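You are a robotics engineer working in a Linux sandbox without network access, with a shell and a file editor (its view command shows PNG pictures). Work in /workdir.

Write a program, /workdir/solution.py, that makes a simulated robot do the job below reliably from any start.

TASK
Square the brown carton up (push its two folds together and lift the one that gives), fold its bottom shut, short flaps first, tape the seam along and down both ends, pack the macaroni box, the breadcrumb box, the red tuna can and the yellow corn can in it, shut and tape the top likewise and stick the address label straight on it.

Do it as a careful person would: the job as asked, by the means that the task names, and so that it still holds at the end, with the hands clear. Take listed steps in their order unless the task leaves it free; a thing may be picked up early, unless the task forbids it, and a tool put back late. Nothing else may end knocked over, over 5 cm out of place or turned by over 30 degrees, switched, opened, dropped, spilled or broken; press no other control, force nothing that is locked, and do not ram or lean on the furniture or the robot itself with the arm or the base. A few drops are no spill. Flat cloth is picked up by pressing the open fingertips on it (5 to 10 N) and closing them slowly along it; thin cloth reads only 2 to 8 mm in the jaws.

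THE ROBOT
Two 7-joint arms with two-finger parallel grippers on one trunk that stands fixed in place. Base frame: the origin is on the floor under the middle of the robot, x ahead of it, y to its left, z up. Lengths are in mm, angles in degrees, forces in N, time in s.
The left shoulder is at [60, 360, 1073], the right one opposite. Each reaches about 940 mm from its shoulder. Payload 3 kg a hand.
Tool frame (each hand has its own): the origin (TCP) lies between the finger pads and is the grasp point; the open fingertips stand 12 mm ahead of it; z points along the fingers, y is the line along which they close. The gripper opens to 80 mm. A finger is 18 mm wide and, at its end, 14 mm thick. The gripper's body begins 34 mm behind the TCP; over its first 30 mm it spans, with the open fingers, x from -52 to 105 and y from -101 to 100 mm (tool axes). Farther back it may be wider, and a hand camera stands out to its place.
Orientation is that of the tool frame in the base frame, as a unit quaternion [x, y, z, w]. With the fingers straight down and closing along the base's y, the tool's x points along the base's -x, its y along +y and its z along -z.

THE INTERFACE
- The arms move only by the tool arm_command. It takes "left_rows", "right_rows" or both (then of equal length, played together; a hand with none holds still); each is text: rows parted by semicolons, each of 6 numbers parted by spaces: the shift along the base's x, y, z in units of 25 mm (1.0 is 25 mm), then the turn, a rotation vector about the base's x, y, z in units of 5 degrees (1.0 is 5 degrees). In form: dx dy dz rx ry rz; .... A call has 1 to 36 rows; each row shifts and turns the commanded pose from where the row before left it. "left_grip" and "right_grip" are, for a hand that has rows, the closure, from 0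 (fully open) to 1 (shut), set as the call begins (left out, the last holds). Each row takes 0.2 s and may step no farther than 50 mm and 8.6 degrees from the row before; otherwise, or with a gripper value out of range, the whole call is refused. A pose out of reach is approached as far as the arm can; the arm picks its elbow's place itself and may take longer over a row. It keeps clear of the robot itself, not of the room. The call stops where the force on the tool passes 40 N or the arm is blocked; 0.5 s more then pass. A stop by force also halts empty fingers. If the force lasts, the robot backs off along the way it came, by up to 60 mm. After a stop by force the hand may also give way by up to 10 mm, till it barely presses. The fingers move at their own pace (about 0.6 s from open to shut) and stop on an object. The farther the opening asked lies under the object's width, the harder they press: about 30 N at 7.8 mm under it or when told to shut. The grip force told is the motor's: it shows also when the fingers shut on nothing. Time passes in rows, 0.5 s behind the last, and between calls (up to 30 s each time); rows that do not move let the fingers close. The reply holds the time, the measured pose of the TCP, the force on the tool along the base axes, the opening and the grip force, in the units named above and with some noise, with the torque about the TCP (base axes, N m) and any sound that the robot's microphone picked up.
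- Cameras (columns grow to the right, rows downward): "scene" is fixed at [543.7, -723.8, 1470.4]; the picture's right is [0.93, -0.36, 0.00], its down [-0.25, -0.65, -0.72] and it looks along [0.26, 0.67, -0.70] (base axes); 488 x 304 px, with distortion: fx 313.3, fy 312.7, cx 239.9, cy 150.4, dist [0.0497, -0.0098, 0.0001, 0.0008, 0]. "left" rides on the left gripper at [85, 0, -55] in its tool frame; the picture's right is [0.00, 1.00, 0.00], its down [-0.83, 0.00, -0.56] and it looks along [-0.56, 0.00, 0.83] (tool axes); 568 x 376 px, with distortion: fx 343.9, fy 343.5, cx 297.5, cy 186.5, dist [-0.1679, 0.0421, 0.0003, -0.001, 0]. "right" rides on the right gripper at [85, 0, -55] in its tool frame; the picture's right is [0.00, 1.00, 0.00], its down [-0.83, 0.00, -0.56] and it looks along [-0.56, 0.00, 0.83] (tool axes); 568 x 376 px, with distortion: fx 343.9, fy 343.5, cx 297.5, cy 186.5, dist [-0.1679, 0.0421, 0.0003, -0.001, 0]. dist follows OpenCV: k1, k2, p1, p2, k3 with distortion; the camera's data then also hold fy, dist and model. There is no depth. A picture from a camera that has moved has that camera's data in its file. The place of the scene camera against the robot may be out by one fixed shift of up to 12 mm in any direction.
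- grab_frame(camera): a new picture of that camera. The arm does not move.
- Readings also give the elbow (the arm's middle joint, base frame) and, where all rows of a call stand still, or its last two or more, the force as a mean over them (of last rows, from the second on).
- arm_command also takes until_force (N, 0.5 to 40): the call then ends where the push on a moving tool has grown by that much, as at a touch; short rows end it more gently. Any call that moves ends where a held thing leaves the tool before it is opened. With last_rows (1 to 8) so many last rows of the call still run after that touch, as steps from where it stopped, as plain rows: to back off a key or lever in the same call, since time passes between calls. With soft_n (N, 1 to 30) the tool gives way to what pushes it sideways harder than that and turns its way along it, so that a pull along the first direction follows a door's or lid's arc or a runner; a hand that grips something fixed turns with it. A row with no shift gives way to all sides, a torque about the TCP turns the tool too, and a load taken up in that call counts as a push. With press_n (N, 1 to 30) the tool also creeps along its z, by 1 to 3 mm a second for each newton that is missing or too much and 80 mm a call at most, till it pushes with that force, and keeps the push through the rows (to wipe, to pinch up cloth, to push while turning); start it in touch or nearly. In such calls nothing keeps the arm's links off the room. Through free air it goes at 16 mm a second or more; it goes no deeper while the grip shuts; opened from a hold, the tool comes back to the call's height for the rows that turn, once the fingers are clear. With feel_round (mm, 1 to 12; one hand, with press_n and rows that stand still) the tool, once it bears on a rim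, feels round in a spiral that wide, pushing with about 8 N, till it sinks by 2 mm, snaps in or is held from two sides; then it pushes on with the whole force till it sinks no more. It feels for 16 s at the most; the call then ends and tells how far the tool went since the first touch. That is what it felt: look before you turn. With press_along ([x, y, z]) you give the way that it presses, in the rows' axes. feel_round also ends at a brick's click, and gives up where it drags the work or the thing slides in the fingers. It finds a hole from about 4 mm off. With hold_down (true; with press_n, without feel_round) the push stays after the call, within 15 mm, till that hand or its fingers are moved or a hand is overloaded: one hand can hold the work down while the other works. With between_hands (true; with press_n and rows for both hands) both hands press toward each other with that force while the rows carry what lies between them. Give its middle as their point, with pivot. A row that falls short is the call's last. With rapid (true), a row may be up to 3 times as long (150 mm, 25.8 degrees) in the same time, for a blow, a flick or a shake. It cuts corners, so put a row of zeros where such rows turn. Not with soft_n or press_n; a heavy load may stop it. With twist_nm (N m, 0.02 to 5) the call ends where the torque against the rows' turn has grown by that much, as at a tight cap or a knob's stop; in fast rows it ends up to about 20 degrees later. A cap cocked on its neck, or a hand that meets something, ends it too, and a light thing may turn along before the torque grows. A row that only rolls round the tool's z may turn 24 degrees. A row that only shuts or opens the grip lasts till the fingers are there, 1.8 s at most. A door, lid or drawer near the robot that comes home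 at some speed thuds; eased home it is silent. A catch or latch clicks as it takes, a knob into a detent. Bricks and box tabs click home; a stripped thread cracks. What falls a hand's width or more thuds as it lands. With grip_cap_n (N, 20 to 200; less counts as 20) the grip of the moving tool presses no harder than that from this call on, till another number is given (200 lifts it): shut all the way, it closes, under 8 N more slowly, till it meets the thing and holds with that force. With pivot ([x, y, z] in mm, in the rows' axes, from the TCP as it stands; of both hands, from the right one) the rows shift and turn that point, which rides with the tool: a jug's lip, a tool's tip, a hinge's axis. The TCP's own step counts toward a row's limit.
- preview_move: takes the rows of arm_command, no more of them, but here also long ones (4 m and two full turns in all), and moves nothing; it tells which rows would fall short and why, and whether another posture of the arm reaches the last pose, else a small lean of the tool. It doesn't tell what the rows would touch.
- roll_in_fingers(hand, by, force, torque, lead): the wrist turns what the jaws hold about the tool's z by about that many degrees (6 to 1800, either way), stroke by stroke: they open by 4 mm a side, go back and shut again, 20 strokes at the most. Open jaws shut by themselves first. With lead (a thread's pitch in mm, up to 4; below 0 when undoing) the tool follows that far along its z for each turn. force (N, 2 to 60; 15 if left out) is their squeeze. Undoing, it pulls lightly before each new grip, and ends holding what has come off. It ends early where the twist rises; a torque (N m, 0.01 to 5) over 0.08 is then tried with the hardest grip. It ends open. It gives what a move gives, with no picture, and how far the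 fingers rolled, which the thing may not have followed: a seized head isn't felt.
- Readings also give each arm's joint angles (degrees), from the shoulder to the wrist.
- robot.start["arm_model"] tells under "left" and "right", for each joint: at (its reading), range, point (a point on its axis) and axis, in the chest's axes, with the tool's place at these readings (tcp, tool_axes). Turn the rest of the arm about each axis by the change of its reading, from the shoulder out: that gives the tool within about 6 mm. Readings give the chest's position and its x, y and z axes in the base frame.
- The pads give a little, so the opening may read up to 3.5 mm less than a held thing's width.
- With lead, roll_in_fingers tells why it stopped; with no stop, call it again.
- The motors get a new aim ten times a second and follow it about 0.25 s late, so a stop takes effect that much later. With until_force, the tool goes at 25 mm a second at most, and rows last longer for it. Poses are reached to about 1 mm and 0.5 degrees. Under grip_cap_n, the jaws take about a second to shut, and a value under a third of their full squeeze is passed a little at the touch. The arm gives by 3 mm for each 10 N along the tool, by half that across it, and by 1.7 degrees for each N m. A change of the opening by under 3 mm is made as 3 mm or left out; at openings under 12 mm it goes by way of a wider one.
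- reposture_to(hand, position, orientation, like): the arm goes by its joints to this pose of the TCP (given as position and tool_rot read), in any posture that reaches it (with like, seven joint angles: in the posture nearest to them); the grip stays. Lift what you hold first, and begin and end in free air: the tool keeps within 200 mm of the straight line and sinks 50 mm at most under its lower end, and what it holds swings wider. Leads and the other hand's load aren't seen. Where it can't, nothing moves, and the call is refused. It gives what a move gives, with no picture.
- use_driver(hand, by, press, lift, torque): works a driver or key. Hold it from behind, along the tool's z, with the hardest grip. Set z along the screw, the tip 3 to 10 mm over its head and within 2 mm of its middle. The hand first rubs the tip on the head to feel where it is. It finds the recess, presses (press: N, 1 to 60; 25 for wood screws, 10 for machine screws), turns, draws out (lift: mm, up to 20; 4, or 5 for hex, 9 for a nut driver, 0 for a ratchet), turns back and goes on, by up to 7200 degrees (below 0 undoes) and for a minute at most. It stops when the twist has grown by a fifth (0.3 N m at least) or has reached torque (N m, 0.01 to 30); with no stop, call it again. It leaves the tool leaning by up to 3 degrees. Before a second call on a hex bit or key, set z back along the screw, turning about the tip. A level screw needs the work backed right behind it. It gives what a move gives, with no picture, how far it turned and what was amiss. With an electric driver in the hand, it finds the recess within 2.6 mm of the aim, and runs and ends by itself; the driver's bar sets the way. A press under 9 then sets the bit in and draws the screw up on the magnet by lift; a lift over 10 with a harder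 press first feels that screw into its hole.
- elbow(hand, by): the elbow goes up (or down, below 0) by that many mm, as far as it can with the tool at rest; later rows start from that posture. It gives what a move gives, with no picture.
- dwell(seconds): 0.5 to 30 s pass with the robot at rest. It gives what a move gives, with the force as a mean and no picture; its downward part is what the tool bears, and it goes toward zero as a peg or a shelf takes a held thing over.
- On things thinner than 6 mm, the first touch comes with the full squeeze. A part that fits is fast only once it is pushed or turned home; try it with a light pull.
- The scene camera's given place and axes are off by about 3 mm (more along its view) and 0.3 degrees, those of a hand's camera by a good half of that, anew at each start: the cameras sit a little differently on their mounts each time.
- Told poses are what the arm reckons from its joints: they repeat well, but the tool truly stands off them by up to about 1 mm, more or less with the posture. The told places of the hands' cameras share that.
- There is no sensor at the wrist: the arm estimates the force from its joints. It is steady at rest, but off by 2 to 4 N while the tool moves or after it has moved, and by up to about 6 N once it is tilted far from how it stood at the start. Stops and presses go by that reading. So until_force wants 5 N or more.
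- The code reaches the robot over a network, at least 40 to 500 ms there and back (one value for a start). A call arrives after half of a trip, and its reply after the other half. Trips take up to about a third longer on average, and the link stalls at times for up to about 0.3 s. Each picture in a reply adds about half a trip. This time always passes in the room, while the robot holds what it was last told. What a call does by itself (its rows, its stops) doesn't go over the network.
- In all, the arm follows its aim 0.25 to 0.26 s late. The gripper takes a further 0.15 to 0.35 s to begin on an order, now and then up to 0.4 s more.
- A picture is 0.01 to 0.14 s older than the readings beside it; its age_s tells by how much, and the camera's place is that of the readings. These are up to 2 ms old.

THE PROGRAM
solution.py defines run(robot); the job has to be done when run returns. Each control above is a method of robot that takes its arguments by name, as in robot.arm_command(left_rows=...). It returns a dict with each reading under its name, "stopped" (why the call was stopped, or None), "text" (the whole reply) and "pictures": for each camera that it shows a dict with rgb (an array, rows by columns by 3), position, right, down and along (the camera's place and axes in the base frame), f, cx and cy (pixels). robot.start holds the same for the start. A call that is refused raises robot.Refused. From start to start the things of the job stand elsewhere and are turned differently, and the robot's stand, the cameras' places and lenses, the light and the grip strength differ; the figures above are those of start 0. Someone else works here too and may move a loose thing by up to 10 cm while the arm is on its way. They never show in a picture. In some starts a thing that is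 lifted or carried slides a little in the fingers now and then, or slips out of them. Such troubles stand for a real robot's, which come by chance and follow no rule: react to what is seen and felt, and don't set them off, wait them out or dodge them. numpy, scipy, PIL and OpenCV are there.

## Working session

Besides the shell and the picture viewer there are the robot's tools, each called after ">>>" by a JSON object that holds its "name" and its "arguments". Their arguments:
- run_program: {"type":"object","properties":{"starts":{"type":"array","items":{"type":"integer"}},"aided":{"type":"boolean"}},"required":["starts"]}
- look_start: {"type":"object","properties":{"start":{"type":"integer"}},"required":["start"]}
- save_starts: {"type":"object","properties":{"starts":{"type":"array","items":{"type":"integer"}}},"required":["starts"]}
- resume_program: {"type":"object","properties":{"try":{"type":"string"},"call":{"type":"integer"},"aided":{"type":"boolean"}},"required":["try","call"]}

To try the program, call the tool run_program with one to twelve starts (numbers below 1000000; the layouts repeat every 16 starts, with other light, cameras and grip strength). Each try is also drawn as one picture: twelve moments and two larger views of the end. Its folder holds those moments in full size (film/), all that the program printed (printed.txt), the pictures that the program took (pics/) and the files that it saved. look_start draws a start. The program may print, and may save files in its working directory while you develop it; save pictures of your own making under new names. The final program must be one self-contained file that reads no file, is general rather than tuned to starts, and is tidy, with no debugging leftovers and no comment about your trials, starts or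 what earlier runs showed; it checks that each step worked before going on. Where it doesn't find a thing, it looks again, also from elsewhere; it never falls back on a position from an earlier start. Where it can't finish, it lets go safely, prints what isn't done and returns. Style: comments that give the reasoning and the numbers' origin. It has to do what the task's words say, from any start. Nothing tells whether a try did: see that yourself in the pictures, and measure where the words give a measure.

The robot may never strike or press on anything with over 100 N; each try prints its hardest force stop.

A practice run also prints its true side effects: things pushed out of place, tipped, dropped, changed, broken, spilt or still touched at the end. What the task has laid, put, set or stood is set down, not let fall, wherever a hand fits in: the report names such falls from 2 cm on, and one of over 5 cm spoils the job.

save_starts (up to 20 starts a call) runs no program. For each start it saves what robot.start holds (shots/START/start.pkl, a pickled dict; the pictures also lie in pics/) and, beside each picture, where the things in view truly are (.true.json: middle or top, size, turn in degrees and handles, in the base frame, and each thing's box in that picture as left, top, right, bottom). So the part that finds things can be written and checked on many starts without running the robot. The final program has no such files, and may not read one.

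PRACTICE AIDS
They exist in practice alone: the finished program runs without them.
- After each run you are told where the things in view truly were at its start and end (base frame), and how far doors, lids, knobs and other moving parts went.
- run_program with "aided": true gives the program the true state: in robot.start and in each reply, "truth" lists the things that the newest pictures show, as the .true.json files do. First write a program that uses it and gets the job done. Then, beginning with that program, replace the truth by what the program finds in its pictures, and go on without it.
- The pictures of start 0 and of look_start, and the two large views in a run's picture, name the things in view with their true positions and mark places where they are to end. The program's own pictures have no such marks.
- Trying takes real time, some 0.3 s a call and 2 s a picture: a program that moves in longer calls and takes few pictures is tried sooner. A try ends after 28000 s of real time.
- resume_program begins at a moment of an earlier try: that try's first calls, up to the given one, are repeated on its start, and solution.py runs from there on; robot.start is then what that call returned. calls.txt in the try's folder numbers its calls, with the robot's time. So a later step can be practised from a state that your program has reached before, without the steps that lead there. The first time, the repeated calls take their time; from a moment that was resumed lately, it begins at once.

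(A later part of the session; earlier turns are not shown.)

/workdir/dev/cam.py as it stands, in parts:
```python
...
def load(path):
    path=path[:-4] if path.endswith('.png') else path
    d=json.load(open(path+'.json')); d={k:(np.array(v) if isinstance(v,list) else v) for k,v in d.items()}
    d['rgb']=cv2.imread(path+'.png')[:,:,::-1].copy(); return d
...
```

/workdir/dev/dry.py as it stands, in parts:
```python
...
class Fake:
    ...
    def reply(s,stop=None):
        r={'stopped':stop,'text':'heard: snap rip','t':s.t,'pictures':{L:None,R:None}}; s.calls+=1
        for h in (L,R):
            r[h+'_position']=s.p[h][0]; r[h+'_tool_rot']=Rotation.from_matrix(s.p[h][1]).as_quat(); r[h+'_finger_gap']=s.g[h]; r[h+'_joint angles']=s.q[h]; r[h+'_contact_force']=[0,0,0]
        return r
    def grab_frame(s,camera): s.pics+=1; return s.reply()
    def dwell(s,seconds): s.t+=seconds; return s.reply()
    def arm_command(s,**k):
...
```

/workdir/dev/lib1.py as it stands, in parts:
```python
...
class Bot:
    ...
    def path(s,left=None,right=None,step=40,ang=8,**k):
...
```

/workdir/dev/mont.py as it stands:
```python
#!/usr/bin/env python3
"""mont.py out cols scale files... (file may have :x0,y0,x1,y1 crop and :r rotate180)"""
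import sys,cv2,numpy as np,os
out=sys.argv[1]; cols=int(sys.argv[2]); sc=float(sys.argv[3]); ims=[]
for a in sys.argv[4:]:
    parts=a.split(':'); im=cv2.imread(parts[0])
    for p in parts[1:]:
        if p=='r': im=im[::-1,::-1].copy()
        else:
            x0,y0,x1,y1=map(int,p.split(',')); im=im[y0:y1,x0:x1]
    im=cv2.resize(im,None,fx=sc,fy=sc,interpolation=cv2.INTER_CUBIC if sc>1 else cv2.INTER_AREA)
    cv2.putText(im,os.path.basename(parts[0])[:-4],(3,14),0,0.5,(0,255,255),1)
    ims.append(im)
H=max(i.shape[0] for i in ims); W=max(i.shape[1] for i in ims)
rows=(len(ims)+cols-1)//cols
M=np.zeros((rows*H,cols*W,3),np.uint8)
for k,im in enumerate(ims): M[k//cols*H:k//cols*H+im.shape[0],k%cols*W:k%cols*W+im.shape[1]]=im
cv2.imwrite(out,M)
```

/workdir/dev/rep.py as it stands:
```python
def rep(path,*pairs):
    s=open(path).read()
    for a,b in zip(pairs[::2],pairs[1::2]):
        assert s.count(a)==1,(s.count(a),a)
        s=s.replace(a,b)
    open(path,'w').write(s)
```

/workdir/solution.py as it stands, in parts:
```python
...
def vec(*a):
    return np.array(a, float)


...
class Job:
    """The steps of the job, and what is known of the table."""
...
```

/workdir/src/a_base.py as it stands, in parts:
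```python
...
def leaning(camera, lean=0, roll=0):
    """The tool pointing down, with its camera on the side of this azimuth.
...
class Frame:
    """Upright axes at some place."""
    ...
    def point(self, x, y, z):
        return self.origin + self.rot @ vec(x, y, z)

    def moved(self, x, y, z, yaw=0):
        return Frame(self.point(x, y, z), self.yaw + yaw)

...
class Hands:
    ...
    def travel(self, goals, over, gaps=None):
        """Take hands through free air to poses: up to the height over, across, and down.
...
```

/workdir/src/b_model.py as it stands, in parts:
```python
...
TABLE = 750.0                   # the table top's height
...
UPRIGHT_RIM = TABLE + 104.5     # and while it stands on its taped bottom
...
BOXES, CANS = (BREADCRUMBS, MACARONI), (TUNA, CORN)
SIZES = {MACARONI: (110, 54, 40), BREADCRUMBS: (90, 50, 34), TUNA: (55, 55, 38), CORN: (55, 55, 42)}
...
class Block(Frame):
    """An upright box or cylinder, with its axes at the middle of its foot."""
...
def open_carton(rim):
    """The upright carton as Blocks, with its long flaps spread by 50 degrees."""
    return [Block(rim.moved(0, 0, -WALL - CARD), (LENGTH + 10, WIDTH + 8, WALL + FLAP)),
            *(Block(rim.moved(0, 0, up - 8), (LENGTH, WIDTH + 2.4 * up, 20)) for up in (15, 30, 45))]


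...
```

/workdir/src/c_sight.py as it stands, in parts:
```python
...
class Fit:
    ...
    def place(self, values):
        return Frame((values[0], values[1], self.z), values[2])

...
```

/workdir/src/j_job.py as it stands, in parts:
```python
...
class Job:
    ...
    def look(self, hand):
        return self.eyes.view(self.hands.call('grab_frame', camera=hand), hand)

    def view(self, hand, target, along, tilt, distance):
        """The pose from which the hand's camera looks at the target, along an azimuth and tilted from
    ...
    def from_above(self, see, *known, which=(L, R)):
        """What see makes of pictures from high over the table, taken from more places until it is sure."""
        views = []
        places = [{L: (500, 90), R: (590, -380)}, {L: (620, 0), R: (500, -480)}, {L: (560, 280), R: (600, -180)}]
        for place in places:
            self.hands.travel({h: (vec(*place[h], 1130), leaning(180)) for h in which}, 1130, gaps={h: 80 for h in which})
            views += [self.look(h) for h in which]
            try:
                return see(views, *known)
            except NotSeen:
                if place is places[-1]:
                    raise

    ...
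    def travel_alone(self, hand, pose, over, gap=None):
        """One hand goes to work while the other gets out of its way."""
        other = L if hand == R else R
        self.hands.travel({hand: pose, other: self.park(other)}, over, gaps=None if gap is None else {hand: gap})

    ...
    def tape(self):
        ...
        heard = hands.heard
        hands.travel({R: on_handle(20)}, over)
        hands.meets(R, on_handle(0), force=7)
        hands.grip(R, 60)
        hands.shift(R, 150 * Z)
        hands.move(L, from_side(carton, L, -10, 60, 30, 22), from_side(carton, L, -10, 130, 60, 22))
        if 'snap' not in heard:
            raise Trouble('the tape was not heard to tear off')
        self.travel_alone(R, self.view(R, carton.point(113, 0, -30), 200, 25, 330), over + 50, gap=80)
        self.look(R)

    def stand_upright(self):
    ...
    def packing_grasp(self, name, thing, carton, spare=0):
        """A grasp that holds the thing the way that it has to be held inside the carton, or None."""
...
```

```bash
cd /workdir && cat > /tmp/e.py <<'EOF'
import sys; sys.path.insert(0,'dev')
from rep import rep
rep('dev/dry.py',"""    def dwell(s,seconds)""","""    def reposture_to(s,hand,position,orientation,like): s.q[hand]=np.array(like); s.t+=3; return s.reply()
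    def dwell(s,seconds)""")
rep('src/j_job.py',"""            self.hands.travel({h: (vec(*place[h], 1130), leaning(180)) for h in which}, 1130, gaps={h: 80 for h in which})
""","""            self.hands.travel({h: (vec(*place[h], 1130), leaning(180)) for h in which},
                              (self.carton.origin[2] if self.carton else TABLE) + 150, gaps={h: 80 for h in which})
""","""        self.travel_alone(R, self.view(R, carton.point(113, 0, -30), 200, 25, 330), over + 50, gap=80)
        self.look(R)
""","")
EOF
python3 /tmp/e.py; time python3 dev/dry.py 2>&1 | cut -c1-330
```

```text
layout 0 t782 322 68 work [ 668. -132.] pick corn [180.   0.   0.  20.]; slide [-47.   0.] y-2 ; pull brea >[ 844. -326.]; pick brea [-114.    0.    0.   16.]; pick maca [358.  35.   0.  19.]; pick maca [90. 33.  0. 12. 15.]; pick brea [90. 33.  0. 11. 22.]; pick tuna [270  28   0  12   0]; pick corn [270   0   0  12   0]
     square_up/square_up:1006 right near tape roll 3 [ 668. -408.  775.]
     square_up/square_up:1008 right near tape roll 3 [ 668. -408.  771.]
  FAILED make room for the carton found no way to move the corn can
layout 1 t62 45 14 work [ 668. -180.] pick tuna [90.  0.  0. 18.]; pull corn >[685.  15.]; pull corn >[636.   3.]; pull corn >[646.  20.]; pull corn >[656.  37.]
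     make_room/pull_nearer:921 IK left -2 [641.  23. 804.] q[  30.   45.    0.  119.    0.  -29. -180.]
     make_room/travel_alone:814 IK left -6 [586.  55. 870.] q[  30.   29.    0.  136.    0.  -29. -180.]
     make_room/pull_nearer:919 IK left -4 [614.  39. 845.] q[  30.   36.    0.  129.    0.  -29. -180.]
layout 2 t745 300 62 work [ 668. -138.] slide [-41.   0.] y16 {'maca': 1}; pick brea [330.  35.   5.  16.]; pick maca [183.   0.   0.  19.]; pick maca [90. 33.  0. 12. 15.]; pick brea [90. 33.  0. 11. 22.]; pick tuna [270  28   0  12   0]; pick corn [180   0   0  12   0]
layout 3 t786 323 68 work [668. -25.] slide [-55.   0.] y0 ; pull brea >[ 865. -211.]; pull brea >[ 831. -220.]; pick brea [-89.   0.   0.  16.]; pull maca >[847.  -9.]; pick maca [79. 35. -5. 19.]; pick maca [90. 33.  0. 12. 15.]; pick brea [90. 33.  0. 11. 22.]; pick tuna [285  28   0  12   0]; pick corn [270   0   0  12   0]
     square_up/square_up:1006 right near tape roll 3 [ 668. -301.  775.]
     square_up/square_up:1008 right near tape roll 3 [ 668. -301.  771.]
     pack_tuna/pick:851 left near feeder 3 [688. 279. 787.]
  FAILED make room for the carton found no way to move the tuna can
layout 4 t43 31 10 work [ 668. -180.] pull tuna >[709.  23.]; pull tuna >[665.  48.]; pull tuna >[648.  18.]; pull tuna >[658.  36.]
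     make_room/pull_nearer:921 IK left -2 [643.  21. 800.] q[  30.   46.    0.  119.    0.  -29. -180.]
     make_room/travel_alone:814 IK left -7 [588.  53. 866.] q[  30.   30.    0.  136.    0.  -29. -180.]
     make_room/pull_nearer:919 IK left -4 [615.  37. 841.] q[  30.   37.    0.  128.    0.  -29. -180.]
layout 5 t814 343 74 work [ 668. -180.] pick corn [90.  0.  0. 20.]; pick tuna [180.   0.   0.  18.]; slide [-55.  45.] y0 ; pull brea >[ 874. -292.]; pick brea [-68.  12.   5.  16.]; pull maca >[ 863. -142.]; pick maca [51. 24.  0. 19.]; pick maca [90. 33.  0. 12. 15.]; pick brea [90. 33.  0. 11. 22.]; pick tuna [270  28   0  1
     make_room/set_down:864 right near breadcrumb box 1 [ 831. -331.  803.]
     make_room/pull_nearer:921 right near macaroni box -3 [ 867. -138.  802.]
     shut_top/look_at_carton:791 IK left -4 [ 668. -143. 1024.] q[ 61.  79. -98.  35.  90. 103. 115.]
layout 6 t773 310 64 work [ 668. -128.] slide [-15.   0.] y17 ; pick brea [ 9. 24.  5. 16.]; pull maca >[ 861. -165.]; pick maca [75. 24.  0. 19.]; pick maca [90. 33.  0. 12. 15.]; pick brea [90. 33.  0. 11. 22.]; pick tuna [330  28   0  12   0]; pick corn [270   0   0  12   0]
     make_room/set_down:863 right near breadcrumb box 1 [ 829. -276.  779.]
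     make_room/set_down:864 right near breadcrumb box 3 [ 830. -285.  801.]
  FAILED make room for the carton found no way to move the tuna can
layout 7 t64 45 14 work [ 668. -180.] pick corn [90.  0.  0. 20.]; pull tuna >[602. -51.]; pull tuna >[592. -68.]; pull tuna >[ 546. -114.]; pull tuna >[500. -68.]
     make_room/pull_nearer:921 IK left -3 [597. -47. 800.] q[  37.   46.    0.  119.    0.  -29. -180.]
     make_room/travel_alone:814 IK left -7 [546.  -9. 866.] q[  37.   30.    0.  136.    0.  -29. -180.]
     make_room/pull_nearer:919 IK left -4 [571. -28. 841.] q[  37.   37.    0.  128.    0.  -29. -180.]
layout 8 t821 345 74 work [668. -48.] pick tuna [90.  0.  0. 18.]; pick corn [-30.  35.   0.  20.]; slide [-33.   0.] y-4 ; pick brea [ 9. 24.  5. 16.]; pull maca >[ 865. -101.]; pull maca >[860. -82.]; pick maca [354.  24.   0.  19.]; pick maca [90. 33.  0. 12. 15.]; pick brea [90. 33.  0. 11. 22.]; pick tuna [270  28   0  12  
     make_room/pick:851 left near feeder 3 [649. 137. 782.]
     make_room/pick:852 left near feeder 3 [649. 137. 790.]
     square_up/square_up:1006 right near tape roll 3 [ 668. -324.  775.]
     square_up/square_up:1008 right near tape roll 3 [ 668. -324.  771.]
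     upend/quarter_turn:1058 left near feeder -8 [690.  94. 887.]
     pack_tuna/pick:851 left near feeder 3 [588. 211. 803.]
     pack_corn/pick:851 left near feeder 3 [588. 287. 792.]
layout 9 t802 335 72 work [ 668. -180.] pick corn [90.  0.  0. 20.]; pick tuna [60.  0.  0. 18.]; slide [-55.  35.] y0 {'brea': 2}; pick brea [-27.  12.   5.  16.]; pull maca >[ 852. -188.]; pick maca [-85.   0.   5.  19.]; pick maca [90. 33.  0. 12. 15.]; pick brea [90. 33.  0. 11. 22.]; pick tuna [270  28   0  12   0]; pick co
     make_room/set_down:863 left near corn can -1 [588.  59. 784.]
     make_room/set_down:864 left near corn can 3 [588.  59. 807.]
     make_room/set_down:863 right near breadcrumb box -9 [ 829. -326.  780.]
     make_room/set_down:864 right near breadcrumb box 1 [ 831. -331.  803.]
     square_up/square_up:1006 right near tape roll 4 [ 668. -456.  775.]
     square_up/square_up:1008 right near tape roll 4 [ 668. -456.  771.]
     shut_top/look_at_carton:791 IK left -4 [ 668. -143. 1024.] q[ 61.  79. -98.  35.  90. 103. 115.]
layout 10 t800 336 72 work [ 668. -175.] pick tuna [60.  0.  0. 18.]; pick corn [90.  0.  0. 20.]; slide [-55.   0.] y0 ; pick brea [ 2. 24.  5. 16.]; pull maca >[ 855. -117.]; pick maca [-87.   0.  10.  19.]; pick maca [90. 33.  0. 12. 15.]; pick brea [90. 33.  0. 11. 22.]; pick tuna [270  28   0  12   0]; pick corn [225   0   
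     make_room/pick:851 right near macaroni box 4 [ 913. -216.  779.]
     square_up/square_up:1006 right near tape roll 3 [ 668. -451.  775.]
     square_up/square_up:1008 right near tape roll 3 [ 668. -451.  771.]
layout 11 t761 307 64 work [ 668. -125.] slide [-55.   0.] y0 ; pick brea [325.  35.   5.  16.]; pull maca >[ 871. -144.]; pick maca [342.  24.   0.  19.]; pick maca [90. 33.  0. 12. 15.]; pick brea [90. 33.  0. 11. 22.]; pick tuna [270  28   0  12   0]; pick corn [270   0   0  12   0]
     square_up/square_up:1006 right near tape roll 3 [ 668. -401.  775.]
     square_up/square_up:1008 right near tape roll 3 [ 668. -401.  771.]
layout 12 t824 345 74 work [ 668. -180.] pick corn [90.  0.  0. 20.]; pick tuna [90.  0.  0. 18.]; slide [-65. 117.] y19 {'brea': 3}; pull brea >[ 862. -381.]; pick brea [51. 12.  0. 16.]; pull maca >[ 866. -209.]; pick maca [75. 24.  0. 19.]; pick maca [90. 33.  0. 12. 15.]; pick brea [90. 33.  0. 11. 22.]; pick tuna [300  28  
     make_room/set_down:863 right near breadcrumb box -0 [ 828. -326.  780.]
     shut_top/look_at_carton:791 IK left -3 [ 668. -143. 1024.] q[ 61.  79. -97.  35.  90. 103. 115.]
layout 13 t816 344 74 work [ 668. -159.] pick tuna [90.  0.  0. 18.]; pick corn [90.  0.  0. 20.]; slide [-57.  26.] y-5 {'tape': 0}; pull brea >[ 838. -262.]; pick brea [75.  0.  0. 16.]; pull maca >[847. -99.]; pick maca [84. 35.  0. 19.]; pick maca [90. 33.  0. 12. 15.]; pick brea [90. 33.  0. 11. 22.]; pick tuna [270  28   0
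     make_room/set_down:863 left near tuna can -2 [588.  82. 782.]
     square_up/square_up:1006 right near tape roll 1 [ 668. -435.  775.]
     square_up/square_up:1008 right near tape roll -3 [ 668. -435.  771.]
layout 14 t789 323 68 work [ 668. -180.] pick corn [90.  0.  0. 20.]; slide [-55.  38.] y0 ; pick brea [296.  24.   5.  16.]; pull maca >[ 837. -211.]; pick maca [89.  0.  0. 19.]; pick maca [90. 33.  0. 12. 15.]; pick brea [90. 33.  0. 11. 22.]; pick tuna [270  28   0  12   0]; pick corn [300   0   0  12   0]
     make_room/set_down:862 left near feeder 3 [708.  90. 784.]
     make_room/set_down:863 left near feeder 3 [708.  90. 784.]
     make_room/set_down:863 right near breadcrumb box -1 [ 829. -328.  779.]
     make_room/set_down:864 right near breadcrumb box 2 [ 830. -337.  801.]
     pack_corn/pick:851 left near feeder 3 [708.  90. 792.]
     shut_top/look_at_carton:791 IK left -4 [ 668. -143. 1024.] q[ 61.  79. -98.  35.  90. 103. 115.]
  FAILED make room for the carton the macaroni box is out of reach
layout 15 t79 47 15 work [ 668. -180.] pick tuna [30. 12.  0. 18.]; slide [-24.  65.] y-15 ; pull brea >[ 840. -251.]; pick brea [-78.   0.   0.  16.]
real	1m41.745s
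user	1m38.958s
sys	0m0.194s
```

```bash
cd /workdir && python3 dev/lay.py
```

```text
(no output)
```

View /tmp/m.png

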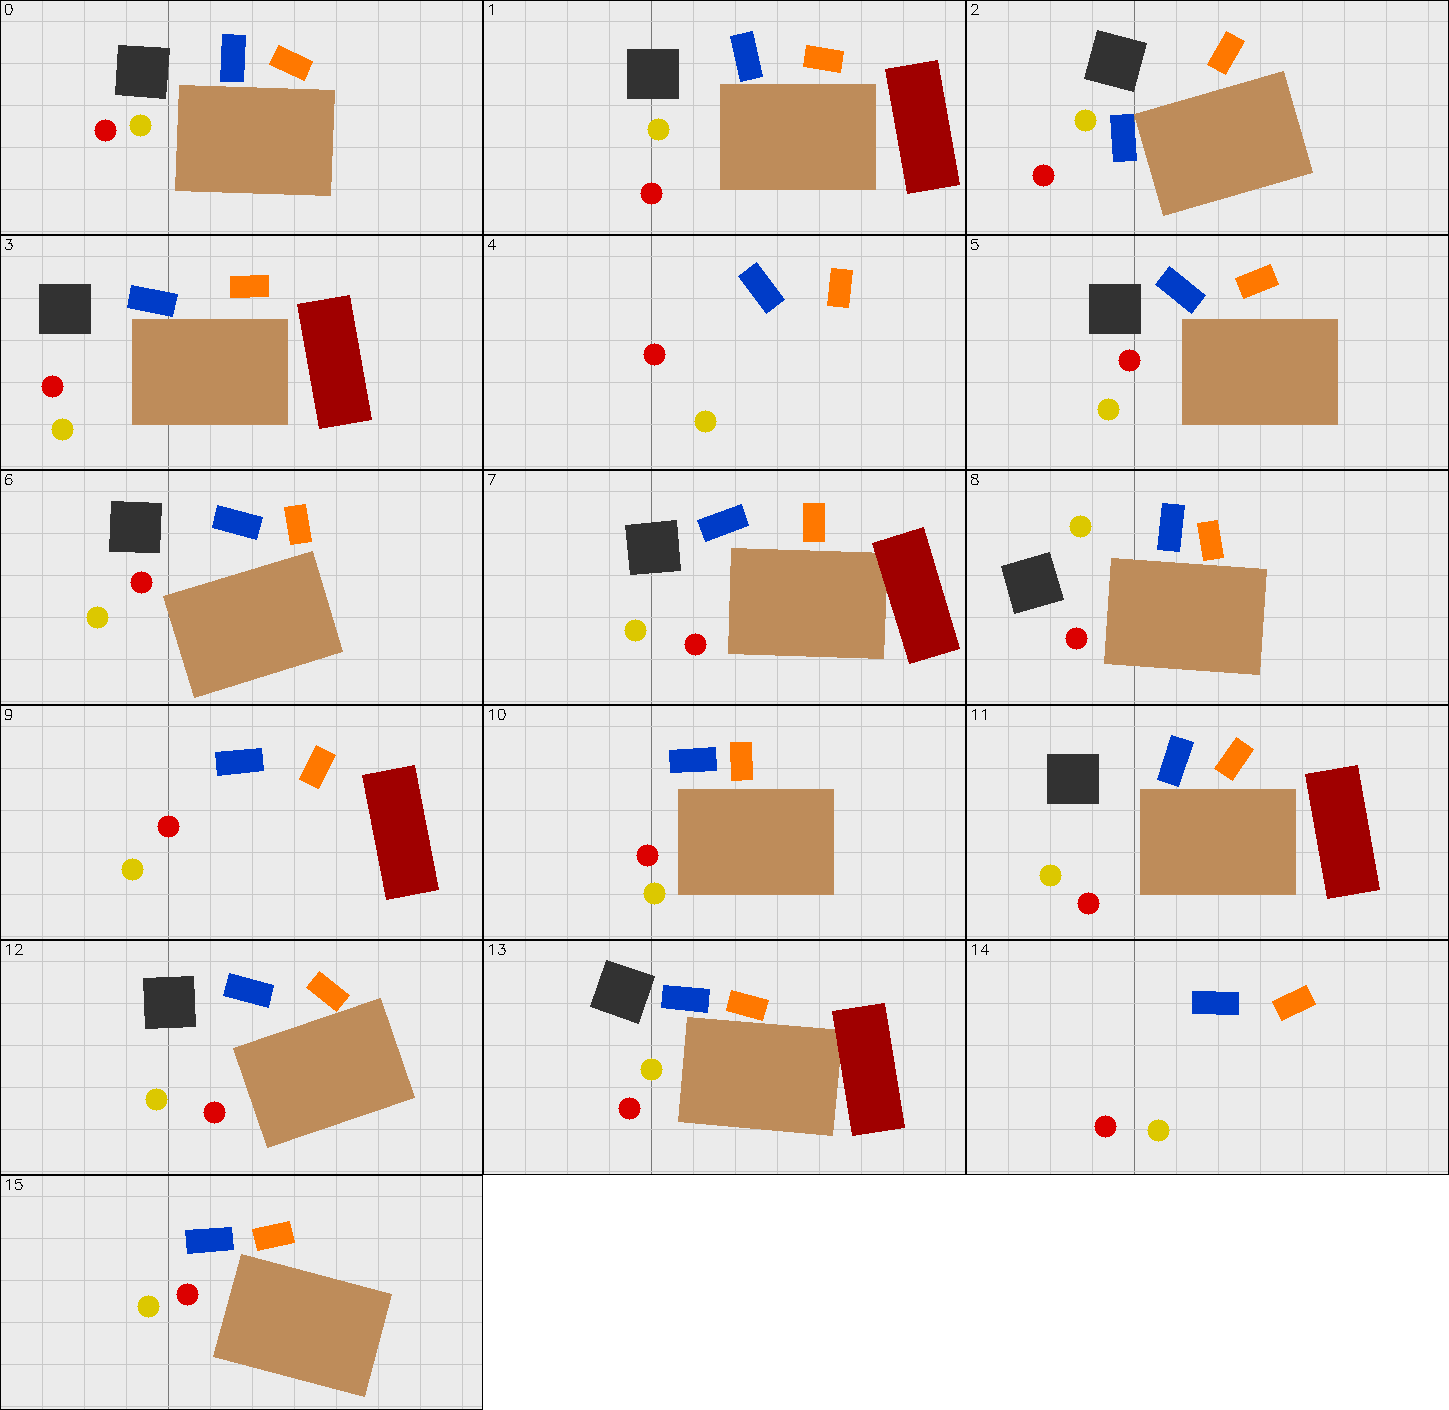

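```bash
cd /workdir && cat > /tmp/t.py <<'EOF'
import sys,glob,pickle
exec(''.join(open(f).read()+'\n' for f in sorted(glob.glob('src/[a-y]*.py'))))
class F: start=pickle.load(open('shots/1/start.pkl','rb'))
j=Job(F); j.work=Frame((668,-180,TABLE)); carton=open_carton(j.work.moved(0,0,UPRIGHT_RIM-TABLE))
for name in CANS:
    print(name)
    for x in range(790,570,-20):
        print(x,' '.join('%4s'%((lambda g: '-' if not g else g[0])(j.packing_grasp(name,Block(Frame((x,-70+y,TABLE)),SIZES[name],True),carton,8))) for y in range(30,150,10)))
    print('   ',' '.join('%4d'%y for y in range(30,150,10)))
EOF
python3 /tmp/t.py; ls runs; python3 - <<'EOF'
import json,glob
for s in (1,4,7,15):
  for f in sorted(glob.glob(f'/workdir/shots/{s}/pics/*.true.json')):
    d=json.load(open(f)); d=d if isinstance(d,list) else d.get('things',d)
    print(s,f[-20:],[(t['name'],[round(x) for x in t['centre']],round(t.get('yaw',0))) for t in d if 'centre' in t and 'flap' not in t['name'] and 'wall' not in t['name']])
EOF
```

```text
tuna can
790    -  300  300  300  285  270  270  270  270  270  270  270
770    -    -    -    -  315  270  270  270  270  270  270  270
750    -    -    -    -    -  270  270  270  270  270  270  270
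730    -    -    -    -    -  270  270  270  270  270  270  270
710    -    -    -    -    -  270  270  270  270  270  270  270
690    -    -    -    -    -  270  270  270  270  270  270  270
670    -    -    -    -    -  270  270  270  270  270  270  270
650    -    -    -    -    -  270  270  270  270  270  270  270
630    -    -    -    -    -  270  270  270  270  270  270  270
610    -    -    -    -  330  270  270  270  270  270  270  270
590    -    -    -    -  330  270  270  270  270  270  270  270
      30   40   50   60   70   80   90  100  110  120  130  140
corn can
790    -    -    -    -    -    -    -  225  255  270  270  270
770    -    -    -    -   90   60  300  300  240  270  270  270
750    -    -    -    -   90   75   45  300  240  270  270  270
730    -    -    -    -   90   75   45  225  240  270  270  270
710    -    -    -    -   90   75   60  225  240  270  270  270
690    -    -    -    -   90   75   60  225  240  270  270  270
670    -    -    -    -   90   75   60  225  240  270  270  270
650    -    -    -    -   90   75   60  225  240  270  270  270
630    -    -    -    -   90   75   60  225  240  270  270  270
610    -    -    -    -   90   75   60  225  240  270  270  270
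590    -    -    -    -   90   75  135  225  240  270  270  270
      30   40   50   60   70   80   90  100  110  120  130  140
002_start0
003_start11
004_start11
005_start11
006_start11
007_start11
008_start11
009_start11
010_start11
011_start11
012_start11
012_start27
013_start11
014_start11
015_start11
016_start11
017_start11
018_start11
019_start11
020_start11
021_start11
022_start11
023_start11
024_start11
025_start11
026_start11
027_start11
028_start11
029_start11
029_start15
029_start2
029_start6
030_start11
031_start11
1 s/000_left.true.json [('brown carton', [723, -275, 752], -90), ('macaroni box', [915, -227, 770], -168), ('breadcrumb box', [909, -411, 767], -99), ('red tuna can', [589, -2, 769], 174), ('yellow corn can', [741, -17, 771], 44), ('address label', [848, -5, 825], -90), ('red tape gun', [747, -646, 779], 10), ('label feeder', [874, -5, 787], -90)]
1 /000_right.true.json [('brown carton', [723, -275, 752], -90), ('macaroni box', [915, -227, 770], -168), ('breadcrumb box', [909, -411, 767], -99), ('red tuna can', [589, -2, 769], 174), ('yellow corn can', [741, -17, 771], 44), ('address label', [848, -5, 825], -90), ('red tape gun', [747, -646, 779], 10), ('label feeder', [874, -5, 787], -90)]
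1 /000_scene.true.json [('brown carton', [723, -275, 752], -90), ('macaroni box', [915, -227, 770], -168), ('breadcrumb box', [909, -411, 767], -99), ('red tuna can', [589, -2, 769], 174), ('yellow corn can', [741, -17, 771], 44), ('address label', [848, -5, 825], -90), ('red tape gun', [747, -646, 779], 10), ('label feeder', [874, -5, 787], -90)]
4 s/000_left.true.json [('macaroni box', [924, -263, 770], -142), ('breadcrumb box', [924, -450, 767], 175), ('red tuna can', [765, -9, 769], 10), ('yellow corn can', [605, -130, 771], -32), ('address label', [848, -55, 825], -90)]
4 /000_right.true.json [('macaroni box', [924, -263, 770], -142), ('breadcrumb box', [924, -450, 767], 175), ('red tuna can', [765, -9, 769], 10), ('yellow corn can', [605, -130, 771], -32), ('address label', [848, -55, 825], -90)]
4 /000_scene.true.json [('macaroni box', [924, -263, 770], -142), ('breadcrumb box', [924, -450, 767], 175), ('red tuna can', [765, -9, 769], 10), ('yellow corn can', [605, -130, 771], -32), ('address label', [848, -55, 825], -90)]
7 s/000_left.true.json [('brown carton', [735, -298, 752], -92), ('macaroni box', [924, -172, 770], -70), ('breadcrumb box', [925, -388, 767], 1), ('red tuna can', [634, -107, 769], 131), ('yellow corn can', [668, 37, 771], -89), ('address label', [839, -7, 825], -85), ('label feeder', [865, -5, 787], -85), ('red tape gun', [751, -632, 779], 17)]
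7 /000_right.true.json [('brown carton', [735, -298, 752], -92), ('macaroni box', [924, -172, 770], -70), ('breadcrumb box', [925, -388, 767], 1), ('red tuna can', [634, -107, 769], 131), ('yellow corn can', [668, 37, 771], -89), ('address label', [839, -7, 825], -85), ('label feeder', [865, -5, 787], -85), ('red tape gun', [751, -632, 779], 17)]
7 /000_scene.true.json [('brown carton', [735, -298, 752], -92), ('macaroni box', [924, -172, 770], -70), ('breadcrumb box', [925, -388, 767], 1), ('red tuna can', [634, -107, 769], 131), ('yellow corn can', [668, 37, 771], -89), ('address label', [839, -7, 825], -85), ('label feeder', [865, -5, 787], -85), ('red tape gun', [751, -632, 779], 17)]
15 s/000_left.true.json [('brown carton', [711, -248, 752], -105), ('macaroni box', [895, -99, 770], -86), ('breadcrumb box', [905, -251, 767], -78), ('red tuna can', [766, -46, 769], 28), ('yellow corn can', [737, 47, 771], 3), ('address label', [878, 40, 825], -83)]
15 /000_right.true.json [('brown carton', [711, -248, 752], -105), ('macaroni box', [895, -99, 770], -86), ('breadcrumb box', [905, -251, 767], -78), ('red tuna can', [766, -46, 769], 28), ('yellow corn can', [737, 47, 771], 3), ('address label', [878, 40, 825], -83)]
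15 /000_scene.true.json [('brown carton', [711, -248, 752], -105), ('macaroni box', [895, -99, 770], -86), ('breadcrumb box', [905, -251, 767], -78), ('red tuna can', [766, -46, 769], 28), ('yellow corn can', [737, 47, 771], 3), ('address label', [878, 40, 825], -83)]
```

```bash
cd /workdir && dev/mont.py /tmp/m.png 2 1.5 shots/1/pics/000_scene.png shots/4/pics/000_scene.png shots/7/pics/000_scene.png shots/15/pics/000_scene.png
```

```text
(no output)
```

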